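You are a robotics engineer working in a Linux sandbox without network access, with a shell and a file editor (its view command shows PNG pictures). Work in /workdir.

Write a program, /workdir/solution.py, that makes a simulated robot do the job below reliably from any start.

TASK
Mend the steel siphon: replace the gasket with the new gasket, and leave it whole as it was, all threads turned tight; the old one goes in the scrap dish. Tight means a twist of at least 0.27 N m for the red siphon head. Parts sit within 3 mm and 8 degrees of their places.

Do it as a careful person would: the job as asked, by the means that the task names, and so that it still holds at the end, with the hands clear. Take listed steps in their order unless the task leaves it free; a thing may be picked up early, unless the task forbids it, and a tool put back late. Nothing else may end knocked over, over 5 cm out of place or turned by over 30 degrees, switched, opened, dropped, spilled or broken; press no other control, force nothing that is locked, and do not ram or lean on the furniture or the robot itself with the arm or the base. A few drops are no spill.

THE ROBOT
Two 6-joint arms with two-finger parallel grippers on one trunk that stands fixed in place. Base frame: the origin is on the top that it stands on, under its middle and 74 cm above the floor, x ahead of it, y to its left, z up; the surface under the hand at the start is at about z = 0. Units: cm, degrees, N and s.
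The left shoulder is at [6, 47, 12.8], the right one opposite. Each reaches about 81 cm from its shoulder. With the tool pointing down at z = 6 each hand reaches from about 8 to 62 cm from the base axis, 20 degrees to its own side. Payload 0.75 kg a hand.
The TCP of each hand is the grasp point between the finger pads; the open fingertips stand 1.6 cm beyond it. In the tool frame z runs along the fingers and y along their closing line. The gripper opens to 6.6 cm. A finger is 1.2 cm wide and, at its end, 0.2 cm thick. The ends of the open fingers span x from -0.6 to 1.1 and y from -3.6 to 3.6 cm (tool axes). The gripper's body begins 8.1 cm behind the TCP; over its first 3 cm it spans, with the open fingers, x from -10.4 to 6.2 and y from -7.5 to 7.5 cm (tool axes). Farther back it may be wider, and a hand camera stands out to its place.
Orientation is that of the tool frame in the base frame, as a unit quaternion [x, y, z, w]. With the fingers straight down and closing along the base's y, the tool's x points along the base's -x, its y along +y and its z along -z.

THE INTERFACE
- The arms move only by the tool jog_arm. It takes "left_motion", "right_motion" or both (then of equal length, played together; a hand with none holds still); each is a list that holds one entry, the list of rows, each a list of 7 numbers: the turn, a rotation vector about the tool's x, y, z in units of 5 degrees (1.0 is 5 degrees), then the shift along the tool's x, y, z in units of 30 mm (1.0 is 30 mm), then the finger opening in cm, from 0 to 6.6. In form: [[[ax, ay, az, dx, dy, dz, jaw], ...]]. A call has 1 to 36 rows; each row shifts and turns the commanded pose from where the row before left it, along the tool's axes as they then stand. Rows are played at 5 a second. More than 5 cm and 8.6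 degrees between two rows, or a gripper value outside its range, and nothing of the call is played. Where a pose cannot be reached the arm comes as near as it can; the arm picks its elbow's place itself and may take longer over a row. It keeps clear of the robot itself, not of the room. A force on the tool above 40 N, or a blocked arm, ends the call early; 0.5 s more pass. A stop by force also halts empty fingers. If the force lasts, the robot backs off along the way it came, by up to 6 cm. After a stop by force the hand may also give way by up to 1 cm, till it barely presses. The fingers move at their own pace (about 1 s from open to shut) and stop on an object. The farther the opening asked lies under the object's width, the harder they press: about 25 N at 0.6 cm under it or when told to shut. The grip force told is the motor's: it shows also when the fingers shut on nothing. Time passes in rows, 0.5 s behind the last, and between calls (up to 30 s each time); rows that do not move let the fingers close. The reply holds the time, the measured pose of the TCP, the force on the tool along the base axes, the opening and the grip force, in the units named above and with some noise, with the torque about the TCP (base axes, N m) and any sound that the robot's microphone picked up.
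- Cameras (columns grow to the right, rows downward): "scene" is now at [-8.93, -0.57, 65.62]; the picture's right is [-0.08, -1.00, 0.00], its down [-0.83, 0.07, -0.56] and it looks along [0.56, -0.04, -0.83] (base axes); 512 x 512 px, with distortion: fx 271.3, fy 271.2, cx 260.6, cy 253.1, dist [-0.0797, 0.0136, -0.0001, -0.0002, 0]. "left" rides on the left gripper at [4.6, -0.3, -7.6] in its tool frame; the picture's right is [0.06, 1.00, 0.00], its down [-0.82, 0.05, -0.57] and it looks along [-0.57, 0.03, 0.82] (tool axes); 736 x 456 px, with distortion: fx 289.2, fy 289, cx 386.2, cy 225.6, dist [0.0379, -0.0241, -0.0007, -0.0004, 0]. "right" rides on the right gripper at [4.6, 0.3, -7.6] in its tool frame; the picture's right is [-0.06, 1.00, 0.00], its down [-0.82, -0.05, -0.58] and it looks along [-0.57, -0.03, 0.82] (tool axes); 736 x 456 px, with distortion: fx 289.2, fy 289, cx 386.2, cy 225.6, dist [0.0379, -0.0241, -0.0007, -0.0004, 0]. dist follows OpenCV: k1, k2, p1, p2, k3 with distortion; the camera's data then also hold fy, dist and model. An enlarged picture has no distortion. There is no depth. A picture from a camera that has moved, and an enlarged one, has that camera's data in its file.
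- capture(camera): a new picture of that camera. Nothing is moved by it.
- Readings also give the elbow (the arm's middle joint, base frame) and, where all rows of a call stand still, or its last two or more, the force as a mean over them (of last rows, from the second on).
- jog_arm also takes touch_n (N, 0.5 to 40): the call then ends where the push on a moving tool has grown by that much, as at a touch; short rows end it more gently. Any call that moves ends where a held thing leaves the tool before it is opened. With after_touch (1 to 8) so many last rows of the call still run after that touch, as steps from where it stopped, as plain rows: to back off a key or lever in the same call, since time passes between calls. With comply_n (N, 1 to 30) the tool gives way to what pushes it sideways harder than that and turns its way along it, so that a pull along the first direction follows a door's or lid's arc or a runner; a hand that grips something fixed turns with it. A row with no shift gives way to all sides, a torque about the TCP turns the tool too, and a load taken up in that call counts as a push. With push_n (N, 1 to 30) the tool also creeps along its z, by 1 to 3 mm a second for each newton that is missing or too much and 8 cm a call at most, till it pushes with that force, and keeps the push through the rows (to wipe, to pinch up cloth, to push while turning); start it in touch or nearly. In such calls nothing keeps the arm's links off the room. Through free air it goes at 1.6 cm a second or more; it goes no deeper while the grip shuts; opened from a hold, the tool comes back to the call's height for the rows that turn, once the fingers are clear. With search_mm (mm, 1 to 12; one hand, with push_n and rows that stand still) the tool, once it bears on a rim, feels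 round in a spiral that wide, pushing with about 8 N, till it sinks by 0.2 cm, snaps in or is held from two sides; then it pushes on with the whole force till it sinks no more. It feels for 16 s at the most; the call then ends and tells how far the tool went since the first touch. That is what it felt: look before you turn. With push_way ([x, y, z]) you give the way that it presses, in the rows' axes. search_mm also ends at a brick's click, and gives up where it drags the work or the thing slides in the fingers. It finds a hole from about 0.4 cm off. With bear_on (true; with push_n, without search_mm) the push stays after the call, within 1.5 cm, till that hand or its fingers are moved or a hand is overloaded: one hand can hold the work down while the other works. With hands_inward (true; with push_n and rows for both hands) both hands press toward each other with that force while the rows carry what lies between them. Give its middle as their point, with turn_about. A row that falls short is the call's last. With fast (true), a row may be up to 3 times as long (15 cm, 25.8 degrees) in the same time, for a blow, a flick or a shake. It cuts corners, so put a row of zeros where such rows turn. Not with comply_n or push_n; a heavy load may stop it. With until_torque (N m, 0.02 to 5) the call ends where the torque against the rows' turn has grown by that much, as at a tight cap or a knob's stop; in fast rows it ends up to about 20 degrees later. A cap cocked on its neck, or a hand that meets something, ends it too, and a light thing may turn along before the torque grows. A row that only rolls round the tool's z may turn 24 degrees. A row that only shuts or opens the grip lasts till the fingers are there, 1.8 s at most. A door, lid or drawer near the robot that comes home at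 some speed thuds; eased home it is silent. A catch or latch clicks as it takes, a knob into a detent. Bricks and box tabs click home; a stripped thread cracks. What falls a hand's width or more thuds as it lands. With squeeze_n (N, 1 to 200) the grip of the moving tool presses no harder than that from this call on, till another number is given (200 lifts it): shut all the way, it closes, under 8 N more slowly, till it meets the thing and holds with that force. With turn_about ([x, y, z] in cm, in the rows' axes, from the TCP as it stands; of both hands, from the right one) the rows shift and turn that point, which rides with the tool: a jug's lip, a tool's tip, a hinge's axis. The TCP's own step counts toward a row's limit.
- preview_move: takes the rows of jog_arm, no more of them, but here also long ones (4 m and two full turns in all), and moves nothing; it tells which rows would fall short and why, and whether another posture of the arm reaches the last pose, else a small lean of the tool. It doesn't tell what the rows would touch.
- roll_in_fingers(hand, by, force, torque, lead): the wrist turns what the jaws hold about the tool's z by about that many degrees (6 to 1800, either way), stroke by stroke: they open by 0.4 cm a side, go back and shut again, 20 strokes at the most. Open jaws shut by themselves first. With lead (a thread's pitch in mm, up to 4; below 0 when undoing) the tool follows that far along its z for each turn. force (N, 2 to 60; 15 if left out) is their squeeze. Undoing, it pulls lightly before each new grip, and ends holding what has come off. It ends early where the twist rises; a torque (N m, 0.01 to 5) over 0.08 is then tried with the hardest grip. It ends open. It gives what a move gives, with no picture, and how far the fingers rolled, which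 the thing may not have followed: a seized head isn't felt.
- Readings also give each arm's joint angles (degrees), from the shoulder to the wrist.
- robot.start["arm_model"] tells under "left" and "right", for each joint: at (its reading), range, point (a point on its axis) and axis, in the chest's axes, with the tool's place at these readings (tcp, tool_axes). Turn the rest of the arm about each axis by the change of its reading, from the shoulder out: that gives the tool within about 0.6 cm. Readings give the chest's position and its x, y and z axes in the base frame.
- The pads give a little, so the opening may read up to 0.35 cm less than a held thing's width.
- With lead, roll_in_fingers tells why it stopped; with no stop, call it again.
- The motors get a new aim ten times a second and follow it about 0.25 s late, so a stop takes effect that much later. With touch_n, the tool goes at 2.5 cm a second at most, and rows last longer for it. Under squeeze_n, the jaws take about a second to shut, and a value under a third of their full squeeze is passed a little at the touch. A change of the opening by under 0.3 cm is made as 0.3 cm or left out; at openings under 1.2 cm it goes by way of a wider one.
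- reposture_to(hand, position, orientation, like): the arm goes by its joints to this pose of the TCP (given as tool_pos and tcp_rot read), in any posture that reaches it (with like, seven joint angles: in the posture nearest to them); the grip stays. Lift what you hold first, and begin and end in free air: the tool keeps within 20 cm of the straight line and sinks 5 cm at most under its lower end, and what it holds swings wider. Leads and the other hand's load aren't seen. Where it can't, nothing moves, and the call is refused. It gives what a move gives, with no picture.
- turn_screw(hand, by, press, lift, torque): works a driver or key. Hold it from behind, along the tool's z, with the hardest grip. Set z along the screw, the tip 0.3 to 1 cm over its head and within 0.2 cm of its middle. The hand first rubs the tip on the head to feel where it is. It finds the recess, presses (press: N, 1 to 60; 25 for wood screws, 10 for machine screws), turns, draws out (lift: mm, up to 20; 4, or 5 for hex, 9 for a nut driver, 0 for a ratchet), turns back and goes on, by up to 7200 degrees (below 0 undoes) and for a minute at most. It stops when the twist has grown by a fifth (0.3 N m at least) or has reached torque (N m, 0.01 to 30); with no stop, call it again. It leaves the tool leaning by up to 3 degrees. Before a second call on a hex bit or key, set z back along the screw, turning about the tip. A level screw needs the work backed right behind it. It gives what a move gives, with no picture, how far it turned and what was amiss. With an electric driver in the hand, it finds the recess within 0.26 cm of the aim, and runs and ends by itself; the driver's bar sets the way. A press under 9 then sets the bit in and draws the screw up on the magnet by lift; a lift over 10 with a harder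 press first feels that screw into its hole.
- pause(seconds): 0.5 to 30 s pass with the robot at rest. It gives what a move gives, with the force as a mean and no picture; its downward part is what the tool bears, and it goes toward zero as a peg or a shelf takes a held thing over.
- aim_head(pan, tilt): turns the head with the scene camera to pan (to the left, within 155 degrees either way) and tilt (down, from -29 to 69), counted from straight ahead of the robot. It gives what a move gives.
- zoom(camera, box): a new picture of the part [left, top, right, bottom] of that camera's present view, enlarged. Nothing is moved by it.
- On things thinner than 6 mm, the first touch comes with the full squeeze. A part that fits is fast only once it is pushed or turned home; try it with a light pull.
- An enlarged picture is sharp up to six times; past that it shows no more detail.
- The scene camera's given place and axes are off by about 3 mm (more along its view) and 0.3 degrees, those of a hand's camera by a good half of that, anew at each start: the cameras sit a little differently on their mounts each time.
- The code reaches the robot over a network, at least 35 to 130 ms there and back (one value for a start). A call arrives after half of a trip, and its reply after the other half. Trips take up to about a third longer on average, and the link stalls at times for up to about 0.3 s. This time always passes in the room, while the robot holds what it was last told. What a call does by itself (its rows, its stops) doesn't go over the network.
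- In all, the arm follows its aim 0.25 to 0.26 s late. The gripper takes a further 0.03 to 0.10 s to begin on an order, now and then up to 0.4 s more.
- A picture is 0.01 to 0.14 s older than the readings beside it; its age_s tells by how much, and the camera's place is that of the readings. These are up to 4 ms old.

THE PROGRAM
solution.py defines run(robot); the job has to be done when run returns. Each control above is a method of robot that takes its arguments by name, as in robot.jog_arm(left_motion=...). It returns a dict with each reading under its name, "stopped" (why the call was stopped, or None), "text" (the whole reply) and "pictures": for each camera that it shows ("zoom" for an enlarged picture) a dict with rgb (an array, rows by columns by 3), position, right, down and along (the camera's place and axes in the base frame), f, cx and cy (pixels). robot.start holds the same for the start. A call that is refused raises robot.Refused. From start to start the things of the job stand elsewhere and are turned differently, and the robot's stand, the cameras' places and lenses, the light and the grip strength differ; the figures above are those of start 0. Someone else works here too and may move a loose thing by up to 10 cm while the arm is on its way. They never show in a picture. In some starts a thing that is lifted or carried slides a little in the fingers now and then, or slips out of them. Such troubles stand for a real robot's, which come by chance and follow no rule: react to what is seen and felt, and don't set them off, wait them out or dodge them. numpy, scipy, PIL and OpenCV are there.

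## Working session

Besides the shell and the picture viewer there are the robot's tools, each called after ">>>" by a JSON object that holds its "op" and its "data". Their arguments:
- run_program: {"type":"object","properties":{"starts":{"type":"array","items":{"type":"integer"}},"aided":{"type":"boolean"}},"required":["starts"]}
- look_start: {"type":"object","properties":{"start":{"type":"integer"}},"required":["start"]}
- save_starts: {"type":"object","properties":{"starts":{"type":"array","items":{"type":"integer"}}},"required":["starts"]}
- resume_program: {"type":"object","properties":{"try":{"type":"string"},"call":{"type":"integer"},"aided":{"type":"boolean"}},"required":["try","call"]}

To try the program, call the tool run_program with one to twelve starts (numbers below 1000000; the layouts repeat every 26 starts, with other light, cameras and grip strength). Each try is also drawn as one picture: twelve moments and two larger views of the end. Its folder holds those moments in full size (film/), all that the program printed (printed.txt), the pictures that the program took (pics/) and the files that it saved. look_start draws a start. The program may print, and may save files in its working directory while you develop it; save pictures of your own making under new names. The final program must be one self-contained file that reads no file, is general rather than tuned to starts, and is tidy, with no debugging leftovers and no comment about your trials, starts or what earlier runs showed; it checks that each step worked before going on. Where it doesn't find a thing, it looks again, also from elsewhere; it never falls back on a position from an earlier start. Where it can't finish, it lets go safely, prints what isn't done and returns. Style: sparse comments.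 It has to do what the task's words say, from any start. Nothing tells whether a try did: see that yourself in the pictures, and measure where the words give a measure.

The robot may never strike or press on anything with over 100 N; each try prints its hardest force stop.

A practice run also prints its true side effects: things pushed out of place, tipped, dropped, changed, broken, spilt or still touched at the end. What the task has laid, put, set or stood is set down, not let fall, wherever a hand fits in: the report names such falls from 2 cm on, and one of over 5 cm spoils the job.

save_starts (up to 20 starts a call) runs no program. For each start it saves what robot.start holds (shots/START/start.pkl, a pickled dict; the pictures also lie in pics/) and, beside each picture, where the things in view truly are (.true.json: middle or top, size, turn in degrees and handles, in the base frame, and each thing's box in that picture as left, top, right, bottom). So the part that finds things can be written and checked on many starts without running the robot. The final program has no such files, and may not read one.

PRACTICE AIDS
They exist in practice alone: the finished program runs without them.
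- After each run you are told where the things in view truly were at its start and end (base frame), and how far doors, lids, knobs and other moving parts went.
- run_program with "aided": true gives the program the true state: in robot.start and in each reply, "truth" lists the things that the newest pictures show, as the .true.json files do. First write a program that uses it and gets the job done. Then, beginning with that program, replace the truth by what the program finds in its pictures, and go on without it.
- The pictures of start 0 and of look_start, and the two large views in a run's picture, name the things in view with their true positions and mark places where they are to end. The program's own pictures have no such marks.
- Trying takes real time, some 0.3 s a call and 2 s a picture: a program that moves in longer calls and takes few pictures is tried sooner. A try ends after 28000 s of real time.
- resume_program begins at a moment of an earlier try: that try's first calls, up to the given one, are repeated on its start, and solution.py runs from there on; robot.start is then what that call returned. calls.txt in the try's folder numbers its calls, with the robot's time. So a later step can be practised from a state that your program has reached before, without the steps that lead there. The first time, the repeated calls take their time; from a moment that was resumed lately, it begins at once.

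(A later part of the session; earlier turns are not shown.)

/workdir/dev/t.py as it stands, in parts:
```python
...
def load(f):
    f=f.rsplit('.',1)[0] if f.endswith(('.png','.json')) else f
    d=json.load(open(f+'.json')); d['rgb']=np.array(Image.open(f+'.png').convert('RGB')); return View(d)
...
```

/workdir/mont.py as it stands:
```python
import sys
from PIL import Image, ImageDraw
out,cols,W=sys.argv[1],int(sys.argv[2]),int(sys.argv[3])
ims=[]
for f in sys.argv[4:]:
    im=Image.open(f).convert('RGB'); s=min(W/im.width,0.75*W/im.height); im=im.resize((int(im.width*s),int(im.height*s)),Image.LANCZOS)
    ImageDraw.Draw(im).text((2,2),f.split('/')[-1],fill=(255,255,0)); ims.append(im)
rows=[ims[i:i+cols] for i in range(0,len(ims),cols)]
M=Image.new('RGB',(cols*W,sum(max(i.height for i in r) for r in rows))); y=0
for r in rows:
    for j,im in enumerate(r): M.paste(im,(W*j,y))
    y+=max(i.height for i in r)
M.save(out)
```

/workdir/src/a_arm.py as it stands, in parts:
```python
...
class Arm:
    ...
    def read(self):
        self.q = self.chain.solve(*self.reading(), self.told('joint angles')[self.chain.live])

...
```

>>> {"op": "run_program", "data": {"starts": [6,19,4,15,1,12,17,23]}}

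```text
start 6: the program ran to its end; ended at 1181 s after 820 calls; force stops 1, the hardest at 40 N; side effects: none; picture: runs/029_start6/film.png
truly, at the start (base frame, cm): new gasket middle [10.8, 1.3, 0.8], turned 77.0 degrees; red siphon head middle [20.6, -0.5, 21.1], turned -90.0 degrees; scrap dish top [0.1, -16.2, 0.4], turned -92.0 degrees; leaflet middle [45.3, 31.0, 13.3], turned -100.0 degrees; steel siphon bottle middle [20.6, 0.0, 9.3], turned -90.0 degrees; tube stand middle [25.6, 20.0, 3.8], turned -90.0 degrees
truly, at the end (base frame, cm): red siphon head middle [20.8, -0.6, 21.1], turned -17.0 degrees; gasket middle [0.1, -16.4, 1.2], turned 55.0 degrees; scrap dish top [0.1, -16.2, 0.4], turned -92.0 degrees; leaflet middle [45.3, 31.0, 13.3], turned -100.0 degrees; tube stand middle [25.6, 20.0, 3.8], turned -90.0 degrees
4 err [0 .03 .01] [-.02 .01 -.02]
207:0.14 142:0.16 91:0.29 671 gauge 0.96 bottle[-.04 -.01 0 0 0 .04] left[-.01 -.03 -.02 .07 .02 .01] head[0 0 -.02 0 0 .71]
label 185 679 shut head 5.05 32.9 err [-.02 .03 -.04] [-.02 .03 0]
70:0.64 While tightening the head: the head came tight at the wrong place.
691 STEP tightening the head 1024 21:59:01
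698 gauge 0.96 bottle[.05 -.01 0 0 0 .03] left[-.25 .19 -.05 .24 -.01 .27] head[0 0 -.01 0 0 .89]
704 gauge 0.96 bottle[0 .01 0 0 0 0] left[0 .01 .01 -.01 -.03 -.01] head[0 0 -.02 0 0 -.26]
label 184 712 shut head 5.02 32.9 err [0 .11 -.08] [-.08 .06 -.08]
61:0.61 While tightening the head: the head came tight at the wrong place.
724 STEP tightening the head 1061 21:59:47
733 gauge 0.96 bottle[.01 .01 0 0 0 .28] left[-.02 -.02 -.02 .02 -.02 -.08] head[0 0 -.03 0 0 7.10]
738 gauge 0.92 bottle[0 0 0 0 0 .01] left[0 .02 .02 0 .01 0] head[0 0 -.01 0 0 -.04]
label 184 746 shut head 5.02 32.8 err [.08 -.04 .07] [.05 -.01 0]
59:0.64 754 STEP putting the old gasket in the dish 1096 22:00:28
756 plan right [ 15.69 -17.74   2.5 ] [ 72.   4. 127.   0.  49.  42.] tilt 0 0.4s
762 gauge 0.69 bottle[0 0 0 0 0 0] old[-.29 0 0 0 0 -2.98] right[-.05 -.15 -.16 .31 1.19 -.14]
768 gauge 0.62 bottle[0 0 0 0 0 0] old[.02 -.05 0 0 0 2.26] right[0 0 .01 .02 .08 .01]
773 shut old gasket 3.15 14.8 err [0 .01 .04] [.07 -.07 .07]
775 plan right [ -0.3  -16.4    2.97] [102.   4. 126.   0.  50. -78.] tilt 0 0.1s
782 gauge 0.53 bottle[0 0 0 0 0 0] right[.06 -.36 -.35 -.04 .16 -.99] old[-.07 -.02 .36 2.11 5.17 0]
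798 gaugeFAIL 0.0 bottle[0 0 0 0 0 0] old[0 0 0 0 0 0] scrap[-.05 -.03 0 0 0 .22]
While putting the old gasket in the dish: the old gasket and the scrap dish did not show as expected.
802 STEP putting the old gasket in the dish 1164 22:01:47
804 gaugeFAIL 0.0 bottle[0 0 0 0 0 0] old[0 0 0 0 0 0] scrap[-.06 -.02 0 0 0 .21]
While putting the old gasket in the dish: the old gasket and the scrap dish did not show as expected.
808 STEP putting the old gasket in the dish 1169 22:01:55
810 gaugeFAIL 0.0 bottle[0 0 0 0 0 0] old[0 0 0 0 0 0] scrap[-.05 -.03 0 0 0 .21]
While putting the old gasket in the dish: the old gasket and the scrap dish did not show as expected.
814 STEP putting the old gasket in the dish 1176 22:02:04
816 gaugeFAIL 0.0 bottle[0 0 0 0 0 0] old[0 0 0 0 0 0] scrap[-.05 -.03 0 0 0 .21]
While putting the old gasket in the dish: the old gasket and the scrap dish did not show as expected.
Not done: putting the old gasket in the dish.

start 19: the program ran to its end; ended at 140 s after 91 calls; force stops 0; side effects: none; picture: runs/029_start19/film.png
truly, at the start (base frame, cm): new gasket middle [21.7, 18.1, 0.8], turned -74.0 degrees; red siphon head middle [30.6, 4.5, 21.1], turned -90.0 degrees; scrap dish top [15.9, -10.8, 0.4], turned -81.0 degrees; steel siphon bottle middle [30.6, 5.0, 9.3], turned -90.0 degrees; tube stand middle [35.6, 25.0, 3.8], turned -90.0 degrees
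truly, at the end (base frame, cm): new gasket middle [21.7, 18.1, 0.8], turned -74.0 degrees; red siphon head middle [31.0, 5.3, 21.2], turned 38.0 degrees; scrap dish top [15.9, -10.8, 0.4], turned -81.0 degrees; leaflet middle [59.2, 43.4, 13.3], turned -92.0 degrees; tube stand middle [35.6, 25.0, 3.8], turned -90.0 degrees
0 STEP finding the parts 0 21:26:34
label -180 10 STEP taking the head off 7 21:26:48
19 gauge 0.87 bottle[-.65 .35 0 0 0 .05] left[-1.30 .06 -.21 .44 3.85 -3.49] head[0 0 -.06 0 0 1.24]
27 gauge 0.89 bottle[-.03 .11 0 0 0 -.02] left[-.02 -.03 -.01 -.09 .18 -.10] head[0 0 -.04 0 0 -.40]
label -179 35 shut head 4.91 32.7 err [.03 .06 .06] [.16 .11 .18]
37 turn 128 undone 128 M -0.16 err [.12 .15 .25] 4.91
48 gauge*FAIL 0.63 bottle[-.04 -.08 0 0 0 -.14] left[-.03 -.03 -.06 .13 -.36 -.48] head[0 0 .06 0 0 176.59]
While taking the head off: the head did not show as expected.
52 STEP taking the head off 69 21:28:19
57 gauge*FAIL 0.64 bottle[.19 -.06 0 0 0 .38] left[-.45 .13 -.35 .48 -.32 -1.58] head[0 0 .02 0 0 -14.19]
While taking the head off: the head did not show as expected.
61 STEP taking the head off 84 21:28:42
66 gauge* 0.66 bottle[.22 -.01 0 0 0 -.06] left[-.56 .15 -.39 .61 -.33 -1.56] head[0 0 .01 0 0 -13.59]
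71 gauge*FAIL 0.6 bottle[-.08 .06 0 0 0 -.14] left[-.01 -.01 -.01 .11 .10 .08] head[0 0 .04 0 0 -171.58]
While taking the head off: the head did not show as expected.
75 STEP taking the head off 113 21:29:25
84 gauge*FAIL 0.62 bottle[.01 .13 0 0 0 .31] left[-.24 .08 -.25 .30 .29 .03] head[0 0 .04 0 0 187.82]
While taking the head off: the head did not show as expected.
Not done: taking the head off, lifting the dip tube out, taking the old gasket out, fitting the new gasket, putting the dip tube back, putting the head on, tightening the head, putting the old gasket in the dish.

start 4: the program ran to its end; ended at 128 s after 89 calls; force stops 0; side effects: none; picture: runs/029_start4/film.png
truly, at the start (base frame, cm): new gasket middle [29.9, 18.2, 0.8], turned -175.0 degrees; red siphon head middle [20.6, 9.5, 21.1], turned -90.0 degrees; scrap dish top [20.6, -22.8, 0.4], turned -107.0 degrees; tube stand middle [25.6, 30.0, 3.8], turned -90.0 degrees; leaflet middle [46.7, 43.7, 13.3], turned -92.0 degrees; steel siphon bottle middle [20.6, 10.0, 9.3], turned -90.0 degrees; scrap dish middle [20.6, -22.8, 1.3], turned -107.0 degrees
truly, at the end (base frame, cm): new gasket middle [29.9, 18.2, 0.8], turned -175.0 degrees; red siphon head middle [21.1, 10.2, 21.2], turned 22.0 degrees; scrap dish top [20.6, -22.8, 0.4], turned -107.0 degrees; leaflet middle [46.7, 43.7, 13.3], turned -92.0 degrees; tube stand middle [25.6, 30.0, 3.8], turned -90.0 degrees; scrap dish middle [20.6, -22.8, 1.3], turned -107.0 degrees
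0 STEP finding the parts 0 21:26:50
label -181 13 STEP taking the head off 6 21:27:08
21 gauge 0.93 bottle[-.06 .24 0 0 0 .03] left[-.11 .09 -.37 -1.73 2.03 -4.56] head[0 0 -.02 0 0 1.14]
25 gauge 0.93 bottle[0 -.02 0 0 0 .01] left[0 -.03 -.01 .04 .03 .02] head[0 0 .02 0 0 .22]
label -182 33 shut head 5.04 32.8 err [.08 -.02 -.05] [-.09 .05 -.04]
35 turn 121 undone 123 M -0.19 err [-.28 -.18 -.08] 5.0
46 gauge*FAIL 0.64 bottle[-.03 .07 0 0 0 -.02] left[0 .03 .03 .17 .11 0] head[0 0 .02 0 0 168.06]
While taking the head off: the head did not show as expected.
50 STEP taking the head off 63 21:28:29
57 gauge*FAIL 0.65 bottle[-.03 .03 0 0 0 -.02] left[-.01 .13 -.08 .27 .19 .02] head[0 0 0 0 0 168.11]
While taking the head off: the head did not show as expected.
61 STEP taking the head off 78 21:28:50
66 gauge* 0.66 bottle[-.03 .01 0 0 0 0] left[-.03 .12 -.06 .28 .10 .07] head[0 0 0 0 0 168.16]
72 gauge*FAIL 0.64 bottle[.02 0 0 0 0 .31] left[0 .01 .01 0 -.02 .04] head[0 0 .02 0 0 -160.28]
While taking the head off: the head did not show as expected.
76 STEP taking the head off 105 21:29:29
82 gauge*FAIL 0.65 bottle[.04 -.05 0 0 0 -.18] left[.24 .10 -.05 -.26 -.02 .16] head[0 0 .01 0 0 -160.16]
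While taking the head off: the head did not show as expected.
Not done: taking the head off, lifting the dip tube out, taking the old gasket out, fitting the new gasket, putting the dip tube back, putting the head on, tightening the head, putting the old gasket in the dish.

start 15: the program ran to its end; ended at 952 s after 653 calls; force stops 0; side effects: none; picture: runs/029_start15/film.png
truly, at the start (base frame, cm): new gasket middle [5.9, 31.3, 0.8], turned -154.0 degrees; red siphon head middle [25.6, 9.5, 21.1], turned -90.0 degrees; scrap dish top [14.3, -15.7, 0.4], turned -75.0 degrees; tube stand middle [30.6, 30.0, 3.8], turned -90.0 degrees; leaflet middle [50.7, 40.0, 13.3], turned -96.0 degrees; steel siphon bottle middle [25.6, 10.0, 9.3], turned -90.0 degrees
truly, at the end (base frame, cm): red siphon head middle [25.9, 10.1, 21.1], turned -14.0 degrees; gasket middle [14.1, -15.6, 1.2], turned -60.0 degrees; scrap dish top [14.3, -15.6, 0.4], turned -75.0 degrees; leaflet middle [50.7, 40.0, 13.3], turned -96.0 degrees; tube stand middle [30.6, 30.0, 3.8], turned -90.0 degrees
 480 shut head 5.03 24.9 err [.01 0 .02] [-.01 -.04 .01]
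929:0.17 864:0.14 814:0.15 493 gauge 0.94 bottle[-.14 .02 0 0 0 -.01] left[-.01 -.04 -.04 .10 .08 -.04] head[0 0 -.07 0 0 -.27]
label -170 501 shut head 5.07 24.9 err [.04 -.02 -.01] [.05 -.05 -.06]
749:0.19 684:0.13 635:0.20 516 gauge 0.89 bottle[-.04 .03 0 0 0 .02] left[0 -.02 -.02 .01 .07 -.04] head[0 0 -.05 0 0 .59]
label -171 523 shut head 5.03 24.6 err [0 -.02 -.01] [-.01 -.02 0]
571:0.14 506:0.19 455:0.16 534 gauge 0.93 bottle[-.10 .01 0 0 0 .02] left[-.01 -.01 -.01 .06 .05 -.04] head[0 0 -.02 0 0 .42]
label -171 542 shut head 4.95 24.9 err [0 -.08 -.10] [.13 -.04 .18]
391:0.18 326:0.17 276:0.14 553 gauge 0.86 bottle[.01 .03 0 0 0 .01] left[0 -.01 -.01 .02 .05 -.01] head[0 0 -.02 0 0 .17]
label -171 561 shut head 5.0 24.6 err [.08 .07 .05] [.16 .03 .13]
211:0.17 146:0.19 95:0.17 573 gauge 0.94 bottle[-.02 .03 0 0 0 -.03] left[0 .01 0 .01 0 -.01] head[0 0 0 0 0 -.71]
label -171 581 shut head 5.07 24.7 err [.04 -.02 -.08] [.04 -.07 -.08]
70:0.39 66:0.46 62:0.54 58:0.58 592 STEP putting the old gasket in the dish 820 21:53:34
594 plan right [12.14 -3.33  2.5 ] [82. 25. 95.  0. 60. 67.] tilt 0 0.3s
600 gauge 0.58 bottle[.04 -.01 0 0 0 .01] old[-.04 .32 0 0 0 -2.06] right[.18 -.25 -.40 -.57 .44 -.47]
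602 gauge 0.68 bottle[.03 0 0 0 0 0] old[-.05 .02 0 0 0 -.05] right[.01 -.01 0 .06 .11 .12]
604 shut old gasket 3.09 13.9 err [.02 0 -.04] [-.03 -.07 -.22]
606 plan right [ 14.39 -15.69   2.67] [ 75.   7. 123.  -0.  51.  60.] tilt 0 0.1s
611 gauge 0.54 bottle[0 0 0 0 0 0] right[-.14 .07 -.05 -.11 -.10 .75] old[-.33 -.02 .42 -.16 -7.06 0]
629 gaugeFAIL 0.0 bottle[0 0 0 0 0 0] old[0 0 0 0 0 0] scrap[.27 -.15 0 0 0 -.13]
While putting the old gasket in the dish: the old gasket and the scrap dish did not show as expected.
633 STEP putting the old gasket in the dish 876 21:54:48
636 noplan right [47.24 29.3   2.5 ]
636 noplan right [47.93 29.3   2.31]
While putting the old gasket in the dish: the right hand has no free way to its goal.
640 STEP putting the old gasket in the dish 900 21:55:28
643 noplan right [47.24 29.31  2.5 ]
643 noplan right [47.93 29.31  2.31]
While putting the old gasket in the dish: the right hand has no free way to its goal.
647 STEP putting the old gasket in the dish 928 21:56:17
649 noplan right [47.26 29.13  2.5 ]
649 noplan right [47.95 29.13  2.31]
While putting the old gasket in the dish: the right hand has no free way to its goal.
Not done: putting the old gasket in the dish.

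start 1: the program ran to its end; ended at 1003 s after 713 calls; force stops 0; side effects: none; picture: runs/029_start1/film.png
truly, at the start (base frame, cm): new gasket middle [6.2, 17.7, 0.8], turned 121.0 degrees; red siphon head middle [25.6, 4.5, 21.1], turned -90.0 degrees; scrap dish top [14.2, -13.2, 0.4], turned -84.0 degrees; steel siphon bottle middle [25.6, 5.0, 9.3], turned -90.0 degrees; tube stand middle [30.6, 25.0, 3.8], turned -90.0 degrees
truly, at the end (base frame, cm): red siphon head middle [26.1, 5.3, 21.1], turned -16.0 degrees; gasket middle [14.1, -13.2, 1.2], turned 150.0 degrees; scrap dish top [14.2, -13.2, 0.4], turned -84.0 degrees; leaflet middle [50.8, 39.6, 13.3], turned -83.0 degrees; tube stand middle [30.6, 25.0, 3.8], turned -90.0 degrees
[.08 -.06 0] [.03 .04 .02]
213:0.19 148:0.20 97:0.17 569 gauge 0.94 bottle[-.08 .03 0 0 0 0] left[-.01 0 0 .03 .06 -.02] head[0 0 -.01 0 0 0]
label -175 577 shut head 5.02 33.3 err [.01 .01 -.10] [-.03 -.03 -.10]
70:0.68 While tightening the head: the head came tight at the wrong place.
589 STEP tightening the head 848 21:51:37
597 gauge 0.92 bottle[.03 0 0 0 0 .04] left[-.18 .11 -.05 .17 .04 .06] head[0 0 -.04 0 0 1.11]
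602 gauge 0.94 bottle[-.03 0 0 0 0 0] left[-.01 .02 .01 0 .01 -.01] head[0 0 -.03 0 0 .06]
label -177 610 shut head 4.98 33.3 err [.01 -.07 .09] [-.02 .02 -.04]
63:0.72 While tightening the head: the head came tight at the wrong place.
622 STEP tightening the head 884 21:52:20
631 gauge 0.97 bottle[0 .02 0 0 0 .25] left[-.16 .04 -.06 .18 .09 -.13] head[0 0 -.04 0 0 6.35]
637 gauge 0.94 bottle[-.01 .03 0 0 0 0] left[0 .02 .02 0 .04 .02] head[0 0 -.02 0 0 .03]
label -177 645 shut head 4.96 33.3 err [.05 -.03 -.02] [.05 -.01 -.02]
60:0.66 653 STEP putting the old gasket in the dish 919 21:53:05
655 plan right [11.13  5.99  2.5 ] [ 84.  42.  65.  -0.  73. -81.] tilt 0 0.5s
664 gauge 0.81 bottle[0 0 0 0 0 0] old[.14 -.12 0 0 0 -.70] right[.09 -.05 -.08 -.29 -.19 -.83]
666 gauge 0.83 bottle[0 0 0 0 0 0] old[-.06 -.01 0 0 0 1.08] right[0 -.04 -.04 .12 -.02 .02]
668 shut old gasket 3.09 15.0 err [-.02 -.02 -.03] [-.01 -.19 -.26]
670 plan right [ 14.43 -12.99   2.64] [ 76.  11. 118.   1.  51.  60.] tilt 1 0.1s
677 gauge 0.49 bottle[.08 -.10 0 0 0 0] right[-.31 -.30 -.15 -.57 .43 .59] old[.39 -.01 .58 -.39 4.24 0]
691 gaugeFAIL 0.0 bottle[0 0 0 0 0 0] old[0 0 0 0 0 0] scrap[.03 -.17 0 0 0 -.17]
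While putting the old gasket in the dish: the old gasket and the scrap dish did not show as expected.
695 STEP putting the old gasket in the dish 983 21:54:25
697 gaugeFAIL 0.0 bottle[0 0 0 0 0 0] old[0 0 0 0 0 0] scrap[.02 -.17 0 0 0 -.14]
While putting the old gasket in the dish: the old gasket and the scrap dish did not show as expected.
701 STEP putting the old gasket in the dish 989 21:54:34
703 gaugeFAIL 0.0 bottle[0 0 0 0 0 0] old[0 0 0 0 0 0] scrap[.03 -.17 0 0 0 -.16]
While putting the old gasket in the dish: the old gasket and the scrap dish did not show as expected.
707 STEP putting the old gasket in the dish 996 21:54:43
709 gaugeFAIL 0.0 bottle[0 0 0 0 0 0] old[0 0 0 0 0 0] scrap[.02 -.17 0 0 0 -.08]
While putting the old gasket in the dish: the old gasket and the scrap dish did not show as expected.
Not done: putting the old gasket in the dish.

start 12: the program ran to its end; ended at 1066 s after 744 calls; force stops 0; side effects: none; picture: runs/029_start12/film.png
truly, at the start (base frame, cm): new gasket middle [18.8, 15.5, 0.8], turned -143.0 degrees; red siphon head middle [20.6, 4.5, 21.1], turned -90.0 degrees; scrap dish top [7.0, -21.4, 0.4], turned -102.0 degrees; tube stand middle [25.6, 25.0, 3.8], turned -90.0 degrees; steel siphon bottle middle [20.6, 5.0, 9.3], turned -90.0 degrees; leaflet middle [43.2, 38.6, 13.3], turned -85.0 degrees
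truly, at the end (base frame, cm): red siphon head middle [21.1, 5.0, 21.1], turned -16.0 degrees; gasket middle [7.5, -21.9, 1.2], turned -120.0 degrees; scrap dish top [7.1, -21.4, 0.4], turned -102.0 degrees; leaflet middle [43.2, 38.6, 13.3], turned -85.0 degrees; tube stand middle [25.6, 25.0, 3.8], turned -90.0 degrees
37 -.04 -.01 .38 -.25 .53] head[0 0 .02 0 0 12.19]
588 gauge 0.9 bottle[-.02 .04 0 0 0 0] left[.01 .05 .03 -.04 .05 .02] head[0 0 .02 0 0 .05]
label -178 595 shut head 4.98 27.8 err [0 -.01 -.01] [.03 .08 0]
65:0.38 61:0.59 While tightening the head: the head came tight at the wrong place.
608 STEP tightening the head 894 21:55:27
617 gauge 0.94 bottle[.07 .04 0 0 0 .45] left[-.33 .03 .02 .34 0 -.25] head[0 0 -.01 0 0 11.32]
625 gauge 0.96 bottle[-.04 .07 0 0 0 .01] left[.01 .02 .01 0 .08 .05] head[0 0 0 0 0 .33]
label -179 633 shut head 5.01 28.5 err [0 .03 -.07] [-.03 .10 -.13]
63:0.58 While tightening the head: the head came tight at the wrong place.
645 STEP tightening the head 936 21:56:21
653 gauge 0.94 bottle[.04 .01 0 0 0 .37] left[-.03 -.01 -.01 -.04 -.01 -.09] head[0 0 -.01 0 0 9.28]
659 gauge 0.94 bottle[-.02 .05 0 0 0 0] left[.01 .02 .01 .02 .05 .06] head[0 0 0 0 0 .09]
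label -180 667 shut head 4.92 28.1 err [-.02 -.05 -.01] [.01 .07 .07]
64:0.50 60:0.61 676 STEP putting the old gasket in the dish 972 21:57:10
678 plan right [11.85 -6.39  2.64] [ 79.  14. 115.  11.  39. -34.] tilt 15 0.4s
685 gauge 0.67 bottle[.02 0 0 0 0 0] old[-.36 .16 0 0 0 .46] right[-.03 -.18 -.11 0 .89 0]
691 gauge 0.66 bottle[0 0 0 0 0 0] old[.01 .05 0 0 0 .55] right[0 -.01 -.01 .02 0 .01]
697 shut old gasket 3.06 15.2 err [.08 -.07 -.13] [.02 .06 .11]
699 plan right [  7.28 -21.56   3.16] [  75.   -5.  139.   21.   48. -104.] tilt 15 0.1s
707 gauge 0.47 bottle[0 0 0 0 0 0] right[-.16 -.15 -.11 -.83 .10 -.30] old[.15 0 -.33 1.50 6.92 0]
722 gaugeFAIL 0.0 bottle[0 0 0 0 0 0] old[0 0 0 0 0 0] scrap[.03 -.07 0 0 0 .05]
While putting the old gasket in the dish: the old gasket and the scrap dish did not show as expected.
726 STEP putting the old gasket in the dish 1044 21:58:37
728 gaugeFAIL 0.0 bottle[0 0 0 0 0 0] old[0 0 0 0 0 0] scrap[.03 -.07 0 0 0 .10]
While putting the old gasket in the dish: the old gasket and the scrap dish did not show as expected.
732 STEP putting the old gasket in the dish 1052 21:58:48
734 gaugeFAIL 0.0 bottle[0 0 0 0 0 0] old[0 0 0 0 0 0] scrap[.04 -.08 0 0 0 .10]
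While putting the old gasket in the dish: the old gasket and the scrap dish did not show as expected.
738 STEP putting the old gasket in the dish 1059 21:58:58
740 gaugeFAIL 0.0 bottle[0 0 0 0 0 0] old[0 0 0 0 0 0] scrap[.04 -.09 0 0 0 .08]
While putting the old gasket in the dish: the old gasket and the scrap dish did not show as expected.
Not done: putting the old gasket in the dish.

start 17: the program ran to its end; ended at 968 s after 670 calls; force stops 1, the hardest at 40 N; side effects: none; picture: runs/029_start17/film.png
truly, at the start (base frame, cm): new gasket middle [16.7, 20.1, 0.8], turned 47.0 degrees; red siphon head middle [20.6, 9.5, 21.1], turned -90.0 degrees; scrap dish top [21.8, -13.0, 0.4], turned -67.0 degrees; leaflet middle [44.0, 34.6, 13.3], turned -94.0 degrees; tube stand middle [25.6, 30.0, 3.8], turned -90.0 degrees; steel siphon bottle middle [20.6, 10.0, 9.3], turned -90.0 degrees
truly, at the end (base frame, cm): red siphon head middle [20.6, 10.0, 21.1], turned -13.0 degrees; gasket middle [13.4, -1.9, 0.8], turned -103.0 degrees; scrap dish top [21.8, -13.0, 0.4], turned -67.0 degrees; leaflet middle [44.0, 34.6, 13.3], turned -94.0 degrees; tube stand middle [25.6, 30.0, 3.8], turned -90.0 degrees
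head 662 21:48:45
465 gauge 0.92 bottle[.03 -.05 0 0 0 .25] left[0 -.08 -.08 -.04 .16 -.14] head[0 0 .02 0 0 6.35]
469 gauge 0.92 bottle[-.01 0 0 0 0 -.01] left[0 0 0 -.01 .01 0] head[0 0 .05 0 0 -.16]
label -178 473 shut head 5.03 33.0 err [.01 -.05 0] [-.02 .05 -.02]
932:0.16 867:0.18 816:0.18 484 gauge 0.9 bottle[-.07 .03 0 0 0 -.02] left[-.01 0 0 .03 0 .01] head[0 0 .07 0 0 -.44]
label -178 490 shut head 5.03 33.1 err [.01 .04 -.01] [-.03 -.06 -.06]
751:0.15 686:0.21 637:0.14 503 gauge 0.88 bottle[.03 -.01 0 0 0 .02] left[.01 0 0 -.03 .03 -.01] head[0 0 .06 0 0 .61]
label -178 511 shut head 5.07 32.9 err [-.01 -.03 -.09] [-.08 -.06 -.08]
572:0.20 507:0.19 456:0.14 522 gauge 0.91 bottle[.01 .02 0 0 0 .01] left[0 0 0 -.01 0 0] head[0 0 .07 0 0 .16]
label -178 530 shut head 5.03 32.6 err [.14 .08 -.07] [.15 .04 -.06]
392:0.22 327:0.19 276:0.20 543 gauge 0.87 bottle[-.18 .13 0 0 0 -.01] left[0 0 -.01 -.07 -.02 -.01] head[0 0 .05 0 0 -.32]
label -182 550 shut head 5.0 32.2 err [-.03 -.01 .01] [-.03 .03 .02]
215:0.16 150:0.19 100:0.33 563 gauge 0.88 bottle[-.03 .01 0 0 0 0] left[-.01 0 0 .02 -.04 0] head[0 0 .07 0 0 .11]
label -182 567 shut head 5.03 32.5 err [.04 0 -.02] [.03 .02 -.04]
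70:0.53 66:0.91 While tightening the head: the head came tight at the wrong place.
580 STEP tightening the head 865 21:54:54
587 gauge 0.88 bottle[0 -.01 0 0 0 .48] left[-.20 .29 -.03 .32 .06 -.05] head[0 0 -.04 0 0 11.95]
592 gauge 0.9 bottle[-.01 0 0 0 0 .01] left[-.01 -.03 -.02 .01 -.02 -.02] head[0 0 -.01 0 0 .28]
label -183 598 shut head 5.0 32.3 err [-.02 .03 -.02] [.03 .02 -.02]
70:0.54 66:0.90 While tightening the head: the head came tight at the wrong place.
611 STEP tightening the head 900 21:55:45
618 gauge 0.9 bottle[.04 -.01 0 0 0 .51] left[-.14 .20 -.22 .17 .24 -.06] head[0 0 -.04 0 0 12.83]
622 gauge 0.93 bottle[.01 -.01 0 0 0 .01] left[0 -.02 -.02 .02 -.04 -.01] head[0 0 0 0 0 .28]
label -183 630 shut head 5.0 32.4 err [-.03 .05 .01] [-.06 .01 0]
70:0.43 66:0.85 While tightening the head: the head came tight at the wrong place.
643 STEP tightening the head 936 21:56:42
649 gauge 0.94 bottle[.03 -.01 0 0 0 .51] left[-.11 .23 -.20 .14 .16 -.11] head[0 0 -.06 0 0 12.71]
653 gauge 0.94 bottle[-.01 -.02 0 0 0 0] left[0 -.02 -.01 .01 0 0] head[0 0 .01 0 0 -.07]
label -184 658 shut head 5.0 33.0 err [.01 .03 -.03] [0 .02 -.03]
70:0.66 While tightening the head: the head came tight at the wrong place.
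Not done: tightening the head, putting the old gasket in the dish.

start 23: the program ran to its end; ended at 1027 s after 710 calls; force stops 1, the hardest at 40 N; side effects: none; picture: runs/029_start23/film.png
truly, at the start (base frame, cm): new gasket middle [-0.1, 28.3, 0.8], turned 123.0 degrees; red siphon head middle [20.6, 9.5, 21.1], turned -90.0 degrees; scrap dish top [22.0, -7.9, 0.4], turned -107.0 degrees; tube stand middle [25.6, 30.0, 3.8], turned -90.0 degrees; leaflet middle [45.9, 39.2, 13.3], turned -82.0 degrees; steel siphon bottle middle [20.6, 10.0, 9.3], turned -90.0 degrees
truly, at the end (base frame, cm): red siphon head middle [20.8, 10.3, 21.1], turned -10.0 degrees; gasket middle [12.1, 0.0, 0.8], turned -148.0 degrees; scrap dish top [22.0, -7.9, 0.4], turned -107.0 degrees; leaflet middle [45.9, 39.2, 13.3], turned -82.0 degrees; tube stand middle [25.6, 30.0, 3.8], turned -90.0 degrees
21:49:17
483 gauge* 0.82 bottle[-.09 .11 0 0 0 -.21] left[-.02 -.08 -.12 .02 .11 -.01] head[0 0 -.07 0 0 -17.34]
491 gauge 0.86 bottle[.05 0 0 0 0 0] left[0 -.03 -.02 -.03 .10 .02] head[0 0 0 0 0 .08]
label -178 499 shut head 5.03 24.2 err [.09 -.02 -.09] [-.07 -.06 -.06]
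932:0.13 867:0.12 817:0.15 511 gauge 0.86 bottle[-.04 .01 0 0 0 -.02] left[-.01 -.04 -.04 .04 .07 -.01] head[0 0 -.01 0 0 -.45]
label -178 519 shut head 5.02 24.0 err [.01 -.01 0] [-.06 -.01 -.01]
751:0.15 686:0.17 637:0.15 533 gauge 0.85 bottle[-.02 .04 0 0 0 .03] left[0 -.02 -.02 .01 .03 -.01] head[0 0 .01 0 0 .77]
label -178 538 shut head 5.02 24.3 err [0 -.05 -.01] [.02 -.05 -.01]
572:0.15 507:0.15 457:0.16 553 gauge 0.9 bottle[-.02 0 0 0 0 0] left[-.01 0 -.01 .04 .04 -.01] head[0 0 .03 0 0 -.06]
label -179 561 shut head 4.98 23.8 err [-.01 -.11 .08] [.03 -.05 .05]
392:0.14 327:0.13 277:0.14 575 gauge 0.84 bottle[0 .01 0 0 0 .03] left[0 -.01 -.01 -.03 .02 0] head[0 0 .03 0 0 .85]
label -179 583 shut head 5.03 23.9 err [.02 -.01 -.04] [.04 -.01 -.05]
213:0.13 148:0.15 97:0.40 596 gauge 0.93 bottle[-.10 .06 0 0 0 -.03] left[-.01 0 0 .02 .05 0] head[0 0 .03 0 0 -.74]
label -180 604 shut head 4.96 23.9 err [.06 .05 .10] [.18 .04 .09]
70:0.62 While tightening the head: the head came tight at the wrong place.
616 STEP tightening the head 921 21:55:36
624 gauge 0.94 bottle[.01 .01 0 0 0 .45] left[-.34 .04 .03 .31 -.02 -.24] head[0 0 .02 0 0 11.36]
630 gauge 0.87 bottle[0 .03 0 0 0 0] left[0 -.03 -.03 .03 0 0] head[0 0 .02 0 0 .10]
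label -181 637 shut head 5.02 23.6 err [.02 -.04 -.01] [.09 -.02 -.01]
70:0.62 While tightening the head: the head came tight at the wrong place.
649 STEP tightening the head 958 21:56:30
656 gauge 0.9 bottle[.02 .01 0 0 0 .46] left[-.07 .02 -.02 .03 .06 -.09] head[0 0 .03 0 0 11.40]
661 gauge 0.9 bottle[.01 .02 0 0 0 .01] left[.01 -.01 -.02 .02 .01 0] head[0 0 .03 0 0 .25]
label -182 665 shut head 5.02 23.8 err [.02 -.01 .01] [.03 .01 0]
70:0.53 66:0.68 While tightening the head: the head came tight at the wrong place.
678 STEP tightening the head 991 21:57:19
683 gauge 0.85 bottle[-.02 0 0 0 0 .50] left[-.10 .21 -.10 .04 .13 -.10] head[0 0 -.01 0 0 12.51]
689 gauge 0.91 bottle[-.02 .01 0 0 0 .01] left[.01 -.02 -.02 0 -.04 -.03] head[0 0 .03 0 0 .30]
label -183 697 shut head 5.0 23.2 err [-.03 .04 -.02] [-.10 .01 0]
70:0.46 66:0.70 While tightening the head: the head came tight at the wrong place.
Not done: tightening the head, putting the old gasket in the dish.
```

```bash
cd /workdir
for s in 6 15 1 12 17 23; do echo "== $s"; grep -E "While|turn -" runs/029_start$s/printed.txt | grep -v -E "wrong place|scrap dish did|no free way" | cut -c1-260; done; python3 - <<'E'
exec(open('/workdir/dev/t.py').read())
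for s in (6,15,1,12,17,23):
    st,log=pickle.load(open(f'/workdir/runs/029_start{s}/log.pkl','rb'))
    seen=set()
    for i,(n,kw,r) in enumerate(log):
        if isinstance(r,str): print(s,i,'REFUSED',r[:150]); continue
        if r.get('stopped'): print(s,i,'stopped',r['stopped'][:100],r['left_ft_force'],r['right_ft_force'],r['left_tool_pos'],list(kw)[0])
        for line in r.get('text','').split('\n'):
            if ('sound' in line or 'heard' in line or 'thud' in line or 'click' in line) and line not in seen: seen.add(line); print(s,i,line[:160])
E
```

```text
== 6
label 181 While taking the head off: the left arm stopped: stopped in row 1 (left hand): the force on the tool passed its limit at 40 N (the readings are from after the stop); the commanded pose is now the measured one.
While putting the head on: the head did not go over the dip tube.
550 turn -158 undone 992 M 0.16 err [.05 .05 -.01] 5.13
== 15
While taking the head off: the head is still on its thread.
While taking the head off: the head did not show as expected.
458 turn -148 undone 992 M 0.2 err [-.63 .18 -.24] 5.13
== 1
438 turn -154 undone 996 M 0.2 err [.25 .07 -.12] 5.12
== 12
427 turn -156 undone 994 M 0.1 err [-.23 .07 -.12] 5.13
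== 17
While fitting the new gasket: the new gasket did not show as expected.
While fitting the new gasket: the left arm stopped: stopped in row 2 (left hand): the force on the tool passed its limit at 40 N (the readings are from after the stop); the commanded pose is now the measured one.
452 turn -164 undone 996 M 0.18 err [-.25 -.05 -.05] 5.11
== 23
While taking the head off: the head did not show as expected.
While taking the head off: the head did not show as expected.
While fitting the new gasket: the left arm stopped: stopped in row 2 (left hand): the force on the tool passed its limit at 40 N (the readings are from after the stop); the commanded pose is now the measured one.
470 turn -164 undone 996 M 0.12 err [-.33 .02 -.23] 5.13
6 131 stopped stopped in row 1 (left hand): the force on the tool passed its limit at 40 N (the readings are from  [0.1, -1.1, 2.1] [-0.4, 0.2, -0.4] [21.29, 0.4, 25.11] left_motion
17 332 stopped stopped in row 2 (left hand): the force on the tool passed its limit at 40 N (the readings are from  [0.1, 2.2, -1.0] [1.6, 1.2, 2.7] [21.11, 9.97, 20.94] left_motion
23 353 stopped stopped in row 2 (left hand): the force on the tool passed its limit at 40 N (the readings are from  [-0.7, 1.8, -1.0] [1.2, 0.2, 1.1] [20.55, 9.87, 20.95] left_motion
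```

```bash
cd /workdir; python3 mont.py pics/m.png 2 736 runs/029_start19/g0048FAIL.jpg runs/029_start4/g0046FAIL.jpg runs/029_start19/g0066.jpg runs/029_start4/g0072FAIL.jpg
```

```text
(no output)
```

View /workdir/pics/m.png

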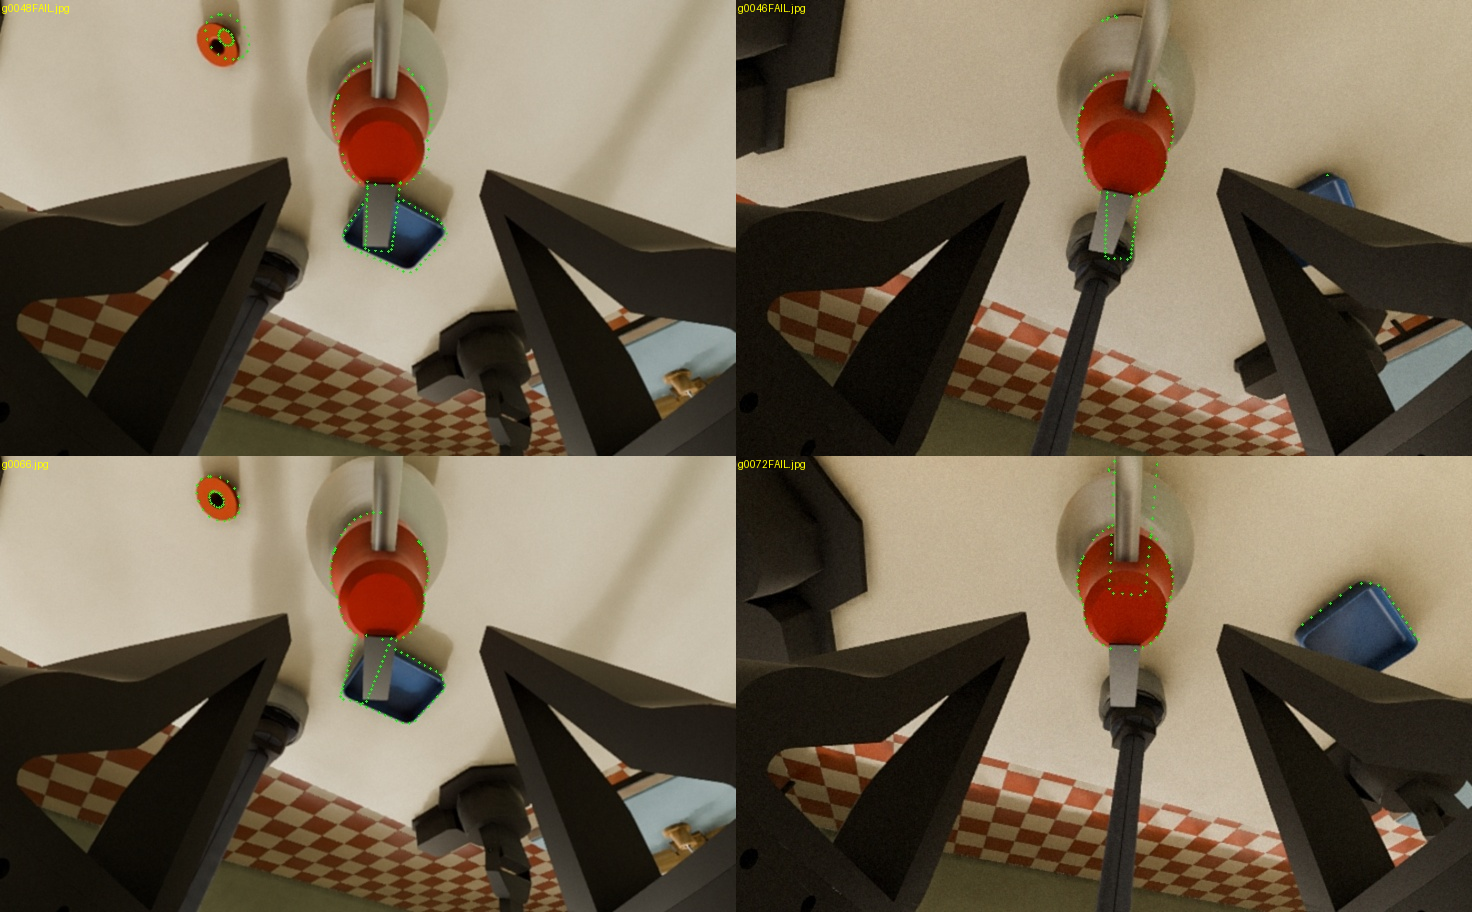

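```bash
cd /workdir; cat >> dev/t.py <<'E'
def rlog(name): return pickle.load(open(f'/workdir/runs/{name}/log.pkl','rb'))
def rows(name,a,b,side='left'):
    log=rlog(name)[1]
    for i in range(a,min(b,len(log))):
        n,kw,r=log[i]
        if isinstance(r,str): print(i,'REFUSED',r[:150])
        elif side+'_motion' in kw:
            m=np.array(kw[side+'_motion'][0]); print(i,len(m),'rot',(m[:,:3].sum(0)*5).round().astype(int),'sh',(m[:,3:6].sum(0)*3).round(1),'gap',r[side+'_finger_gap'],'F',r[side+'_ft_force'],'Mz',r[side+'_moment'][2],'p',r[side+'_tool_pos'],'STOP'*bool(r['stopped']))
E
grep -v "^label.*shut" runs/029_start6/printed.txt | sed -n '3,22p' | cut -c1-150; grep "shut head" runs/029_start6/printed.txt | head -8; python3 - <<'E' | sed 's/  */ /g'
exec(open('/workdir/dev/t.py').read())
rows('029_start6',126,134); print(); rows('029_start17',327,334); print(); rows('029_start23',348,355)
E
```

```text
19 gauge 0.96 bottle[-.04 -.20 0 0 0 -.09] left[.10 -.42 -.28 2.18 -1.10 -1.35] head[0 0 .03 0 0 -2.17]
27 gauge 0.94 bottle[.02 -.04 0 0 0 0] left[0 .01 .01 -.01 .01 -.01] head[0 0 .03 0 0 0]
37 turn 117 undone 117 M -0.24 err [-.17 -.26 0] 5.05
48 gauge* 0.67 bottle[0 -.28 0 0 0 .02] left[-.03 -.02 -.03 .44 -.51 -.06] head[0 0 .13 0 0 -1.20]
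58 turn 181 undone 296 M -0.25 err [-.17 -.20 .07] 5.02
69 gauge 0.86 bottle[-.02 -.14 0 0 0 -.02] left[-.01 -.01 -.01 .07 -.22 -.17] head[0 0 .09 0 0 -.88]
79 turn 181 undone 476 M -0.25 err [-.19 -.16 .17] 5.02
89 gauge* 0.72 bottle[-.02 -.07 0 0 0 -.07] left[-.01 .02 .02 .03 -.09 -.05] head[0 0 .08 0 0 -1.94]
99 turn 182 undone 656 M -0.22 err [-.12 -.12 .21] 4.98
110 gauge 0.85 bottle[.01 -.03 0 0 0 0] left[0 -.01 -.01 0 -.07 -.03] head[0 0 .06 0 0 .24]
116 turn 180 undone 835 M -0.19 err [-.12 -.07 -.03] 5.09
127 gauge* 0.67 bottle[.01 -.01 0 0 0 -.12] left[0 .03 .02 .03 -.05 0] head[0 0 .07 0 0 -74.51]
label 181 While taking the head off: the left arm stopped: stopped in row 1 (left hand): the force on the tool passed its limit at 40 N (the readings 
136 STEP taking the head off 226 21:33:15
143 gauge* 0.88 bottle[.34 -.35 0 0 0 .30] left[.20 -.23 .30 -.94 -.95 -1.12] head[0 0 .03 0 0 67.56]
151 gauge* 0.68 bottle[-.38 .16 0 0 0 .03] left[-.01 .07 .07 .76 .34 .37] head[0 0 .09 0 0 180.19]
159 turn 187 undone 838 M -0.19 err [-.11 -.08 .09] 5.02
170 gauge* 0.87 bottle[-.04 0 0 0 0 -.39] left[-.01 .02 .01 .04 .01 .09] head[0 0 .08 0 0 -177.19]
180 turn 177 undone 836 M -0.41 err [-.10 -.08 .15] 4.98
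191 gauge* 0.69 bottle[-.08 -.04 0 0 0 -.07] left[-.01 .07 .05 .14 .04 .15] head[0 0 .09 0 0 -2.19]
label 179 35 shut head 5.02 32.8 err [.04 -.10 -.08] [-.01 -.07 -.05]
label 180 56 shut head 5.02 32.7 err [.01 .08 0] [.05 -.05 -.02]
label 180 77 shut head 5.02 32.6 err [.09 .03 .03] [.10 -.04 .02]
label 181 97 shut head 4.98 33.2 err [.05 .02 .04] [.07 -.05 .05]
label 181 114 shut head 5.09 32.5 err [0 -.03 .04] [.05 -.03 -.21]
label 178 157 shut head 4.98 32.6 err [.05 .01 0] [.02 -.01 -.01]
label 180 178 shut head 4.98 32.8 err [0 -.05 .14] [-.02 -.04 .15]
label 180 198 shut head 5.02 32.6 err [.04 .01 -.01] [.10 .06 -.03]
128 14 rot [ 6 -2 75] sh [-0. -0.1 3.2] gap 6.61 F [-0.7, 2.9, -1.7] Mz 0.19 p [21.27, 0.38, 25.5] 
129 4 rot [ 1 -1 0] sh [-0.3 -0. 2.3] gap 6.61 F [3.2, -12.4, 19.3] Mz 0.07 p [21.31, 0.44, 25.11] 
130 1 rot [ 1 -2 0] sh [0.1 0.1 1.3] gap 6.61 F [0.2, 0.1, 20.4] Mz 0.13 p [21.31, 0.45, 25.12] 
131 1 rot [ 1 -1 0] sh [-0. 0. 0.7] gap 6.57 F [0.1, -1.1, 2.1] Mz 0.0 p [21.29, 0.4, 25.11] STOP
132 6 rot [-4 6 0] sh [ 0.3 0.1 -5.6] gap 6.61 F [-1.6, 3.5, -4.7] Mz 0.12 p [21.16, 0.57, 30.42] 

327 2 rot [0 0 0] sh [0. 0. 0.] gap 2.15 F [-0.1, -2.9, -0.1] Mz 0.05 p [20.95, 10.14, 23.66] 
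328 4 rot [0 1 0] sh [-0.3 0. 2.6] gap 2.15 F [0.9, -4.4, 2.8] Mz -0.06 p [21.09, 9.99, 21.55] 
329 3 rot [0 0 0] sh [-0. -0. 1.] gap 2.15 F [0.3, -2.0, 6.3] Mz -0.05 p [21.11, 9.96, 21.04] 
330 2 rot [0 2 0] sh [ 0.2 -0. 1.3] gap 2.15 F [-1.6, -0.4, 15.6] Mz -0.11 p [21.11, 9.97, 20.94] 
331 2 rot [0 2 0] sh [ 0.1 -0. 1. ] gap 2.15 F [-0.6, -4.3, 30.2] Mz -0.11 p [21.12, 9.97, 20.94] 
332 2 rot [0 2 0] sh [ 0.1 -0. 1. ] gap 2.15 F [0.1, 2.2, -1.0] Mz -0.08 p [21.11, 9.97, 20.94] STOP
333 2 rot [0 0 0] sh [0. 0. 0.] gap 6.59 F [-0.3, 0.8, 0.6] Mz -0.04 p [21.37, 10.02, 21.22] 

348 2 rot [0 0 0] sh [0. 0. 0.] gap 2.19 F [-1.6, 2.0, -0.1] Mz 0.08 p [20.6, 9.88, 23.96] 
349 4 rot [0 1 0] sh [ 0.1 -0.5 2.6] gap 2.19 F [-0.2, -0.1, 2.6] Mz 0.02 p [20.52, 9.89, 21.77] 
350 3 rot [0 0 0] sh [ 0. -0. 0.9] gap 2.23 F [2.7, -2.7, 10.1] Mz 0.05 p [20.55, 9.85, 21.2] 
351 2 rot [0 2 0] sh [ 0.2 -0. 1.3] gap 2.23 F [1.2, -2.9, 20.0] Mz 0.06 p [20.55, 9.87, 20.95] 
352 2 rot [0 2 0] sh [ 0.2 -0. 1. ] gap 2.21 F [0.9, -3.5, 30.5] Mz 0.16 p [20.55, 9.87, 20.95] 
353 2 rot [0 2 0] sh [ 0.2 -0. 1. ] gap 2.19 F [-0.7, 1.8, -1.0] Mz -0.04 p [20.55, 9.87, 20.95] STOP
354 2 rot [0 0 0] sh [0. 0. 0.] gap 6.6 F [1.2, -1.3, 1.0] Mz 0.04 p [20.53, 9.84, 20.95] 
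```

```bash
cd /workdir; grep -B9 -A7 "still on its" runs/029_start15/printed.txt | cut -c1-150; grep -B5 -A7 "did not go over" runs/029_start6/printed.txt | cut -c1-210
```

```text
119 gauge 0.81 bottle[-.02 .01 0 0 0 -.02] left[-.01 0 -.01 .05 -.02 .01] head[0 0 .06 0 0 -.46]
label -179 127 shut head 5.0 24.5 err [.01 -.03 -.05] [-.08 .08 .08]
129 turn 180 undone 1024 M -0.18 err [.44 .51 .13] 5.02
140 gauge 0.94 bottle[-.02 .05 0 0 0 0] left[0 0 0 .09 .07 .03] head[0 0 .04 0 0 -.05]
label -181 146 shut head 5.05 24.8 err [-.01 0 -.03] [-.02 0 -.03]
148 turn 49 undone 1075 M -0.2 err [.13 -.06 -.06] 5.07
155 gauge 0.87 bottle[.18 -.02 0 0 0 -.02] left[.01 -.03 -.01 -.07 -.04 -.08] head[0 0 .04 0 0 -.48]
label -181 163 shut head 5.13 24.7 err [-.07 -.04 0] [.01 -.07 -.09]
165 turn 46 undone 1120 M -0.25 err [.25 -.01 -.69] 5.07
While taking the head off: the head is still on its thread.
175 STEP taking the head off 252 21:34:14
182 gauge 0.85 bottle[.01 -.07 0 0 0 -.43] left[.57 .21 -.13 -.53 -.18 -.04] head[0 0 0 0 0 -10.64]
188 gauge 0.91 bottle[-.01 .01 0 0 0 .01] left[-.01 0 0 -.06 .11 .09] head[0 0 -.03 0 0 .23]
label -181 192 shut head 5.13 24.7 err [.01 .04 -.02] [-.02 .06 -.05]
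194 turn 45 undone 1154 M -0.57 err [-.69 .05 -.58] 5.02
199 plan left [ 7.44 16.68  2.6 ] [ 87.   4. 128.  -0.  49.  12.] tilt 0 0.1s
208 gaugeFAIL 0.19 bottle[.04 -.16 0 0 0 0] left[.02 -.02 -.01 -.05 .01 -.16] head[-.53 .02 -.11 .52 -1.85 .24]
472 shut head 5.13 33.2 err [.09 -.10 .07] [.09 -.07 .06]
label 184 477 plan left [20.49 -0.52 27.45] [ 73.  30.  37.  -0. 108.  48.] tilt 5 0.1s
487 gauge 0.79 bottle[-.15 .05 0 0 0 .29] left[-.14 -.11 .47 -.70 -.40 1.43] right[-.10 .16 .34 .86 -.32 -.05] head[-.14 .01 -.09 .38 .32 -.53] dip[.01 .02 -.01 0 0 0]
495 gauge 0.83 bottle[.01 .02 0 0 0 .09] left[.01 -.03 .04 -.04 -.05 .19] right[-.05 .01 .06 .13 -.03 .04] head[0 0 0 -.04 .04 -.01] dip[0 0 0 0 0 0]
503 gauge 0.88 bottle[-.03 -.03 0 0 0 .18] left[-.01 -.05 .02 .05 .04 .28] right[-.02 0 .04 .03 -.07 -.15] head[.01 -.01 0 .11 .07 .02] dip[.01 0 -.01 0 0 0]
While putting the head on: the head did not go over the dip tube.
514 STEP putting the head on 770 21:52:04
label 184 518 plan left [20.18 -0.47 27.35] [ 74.  31.  36.  -1. 109.  58.] tilt 4 0.1s
527 gauge 0.81 bottle[0 -.04 0 0 0 .26] left[-.01 -.21 .57 0 -.33 -.13] right[0 .36 -.10 .15 -.18 -.40] head[-.02 .01 0 -.07 -.10 -.02] dip[-.01 .01 -.01 0 0 0]
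535 gauge 0.82 bottle[-.02 .02 0 0 0 .24] left[0 0 -.01 .07 .02 -.02] right[.04 .01 -.03 -.02 .01 -.08] head[.02 .01 0 -.10 .10 .06] dip[0 .01 0 0 0 0]
542 gauge 0.85 bottle[-.02 .06 0 0 0 .26] left[-.05 -.08 -.03 .17 .16 -.13] right[-.01 -.03 -.01 .06 -.02 .09] head[.01 0 0 .01 .03 .01] dip[.01 0 .01 0 0 0]
550 turn -158 undone 992 M 0.16 err [.05 .05 -.01] 5.13
553 STEP tightening the head 812 21:53:29
```

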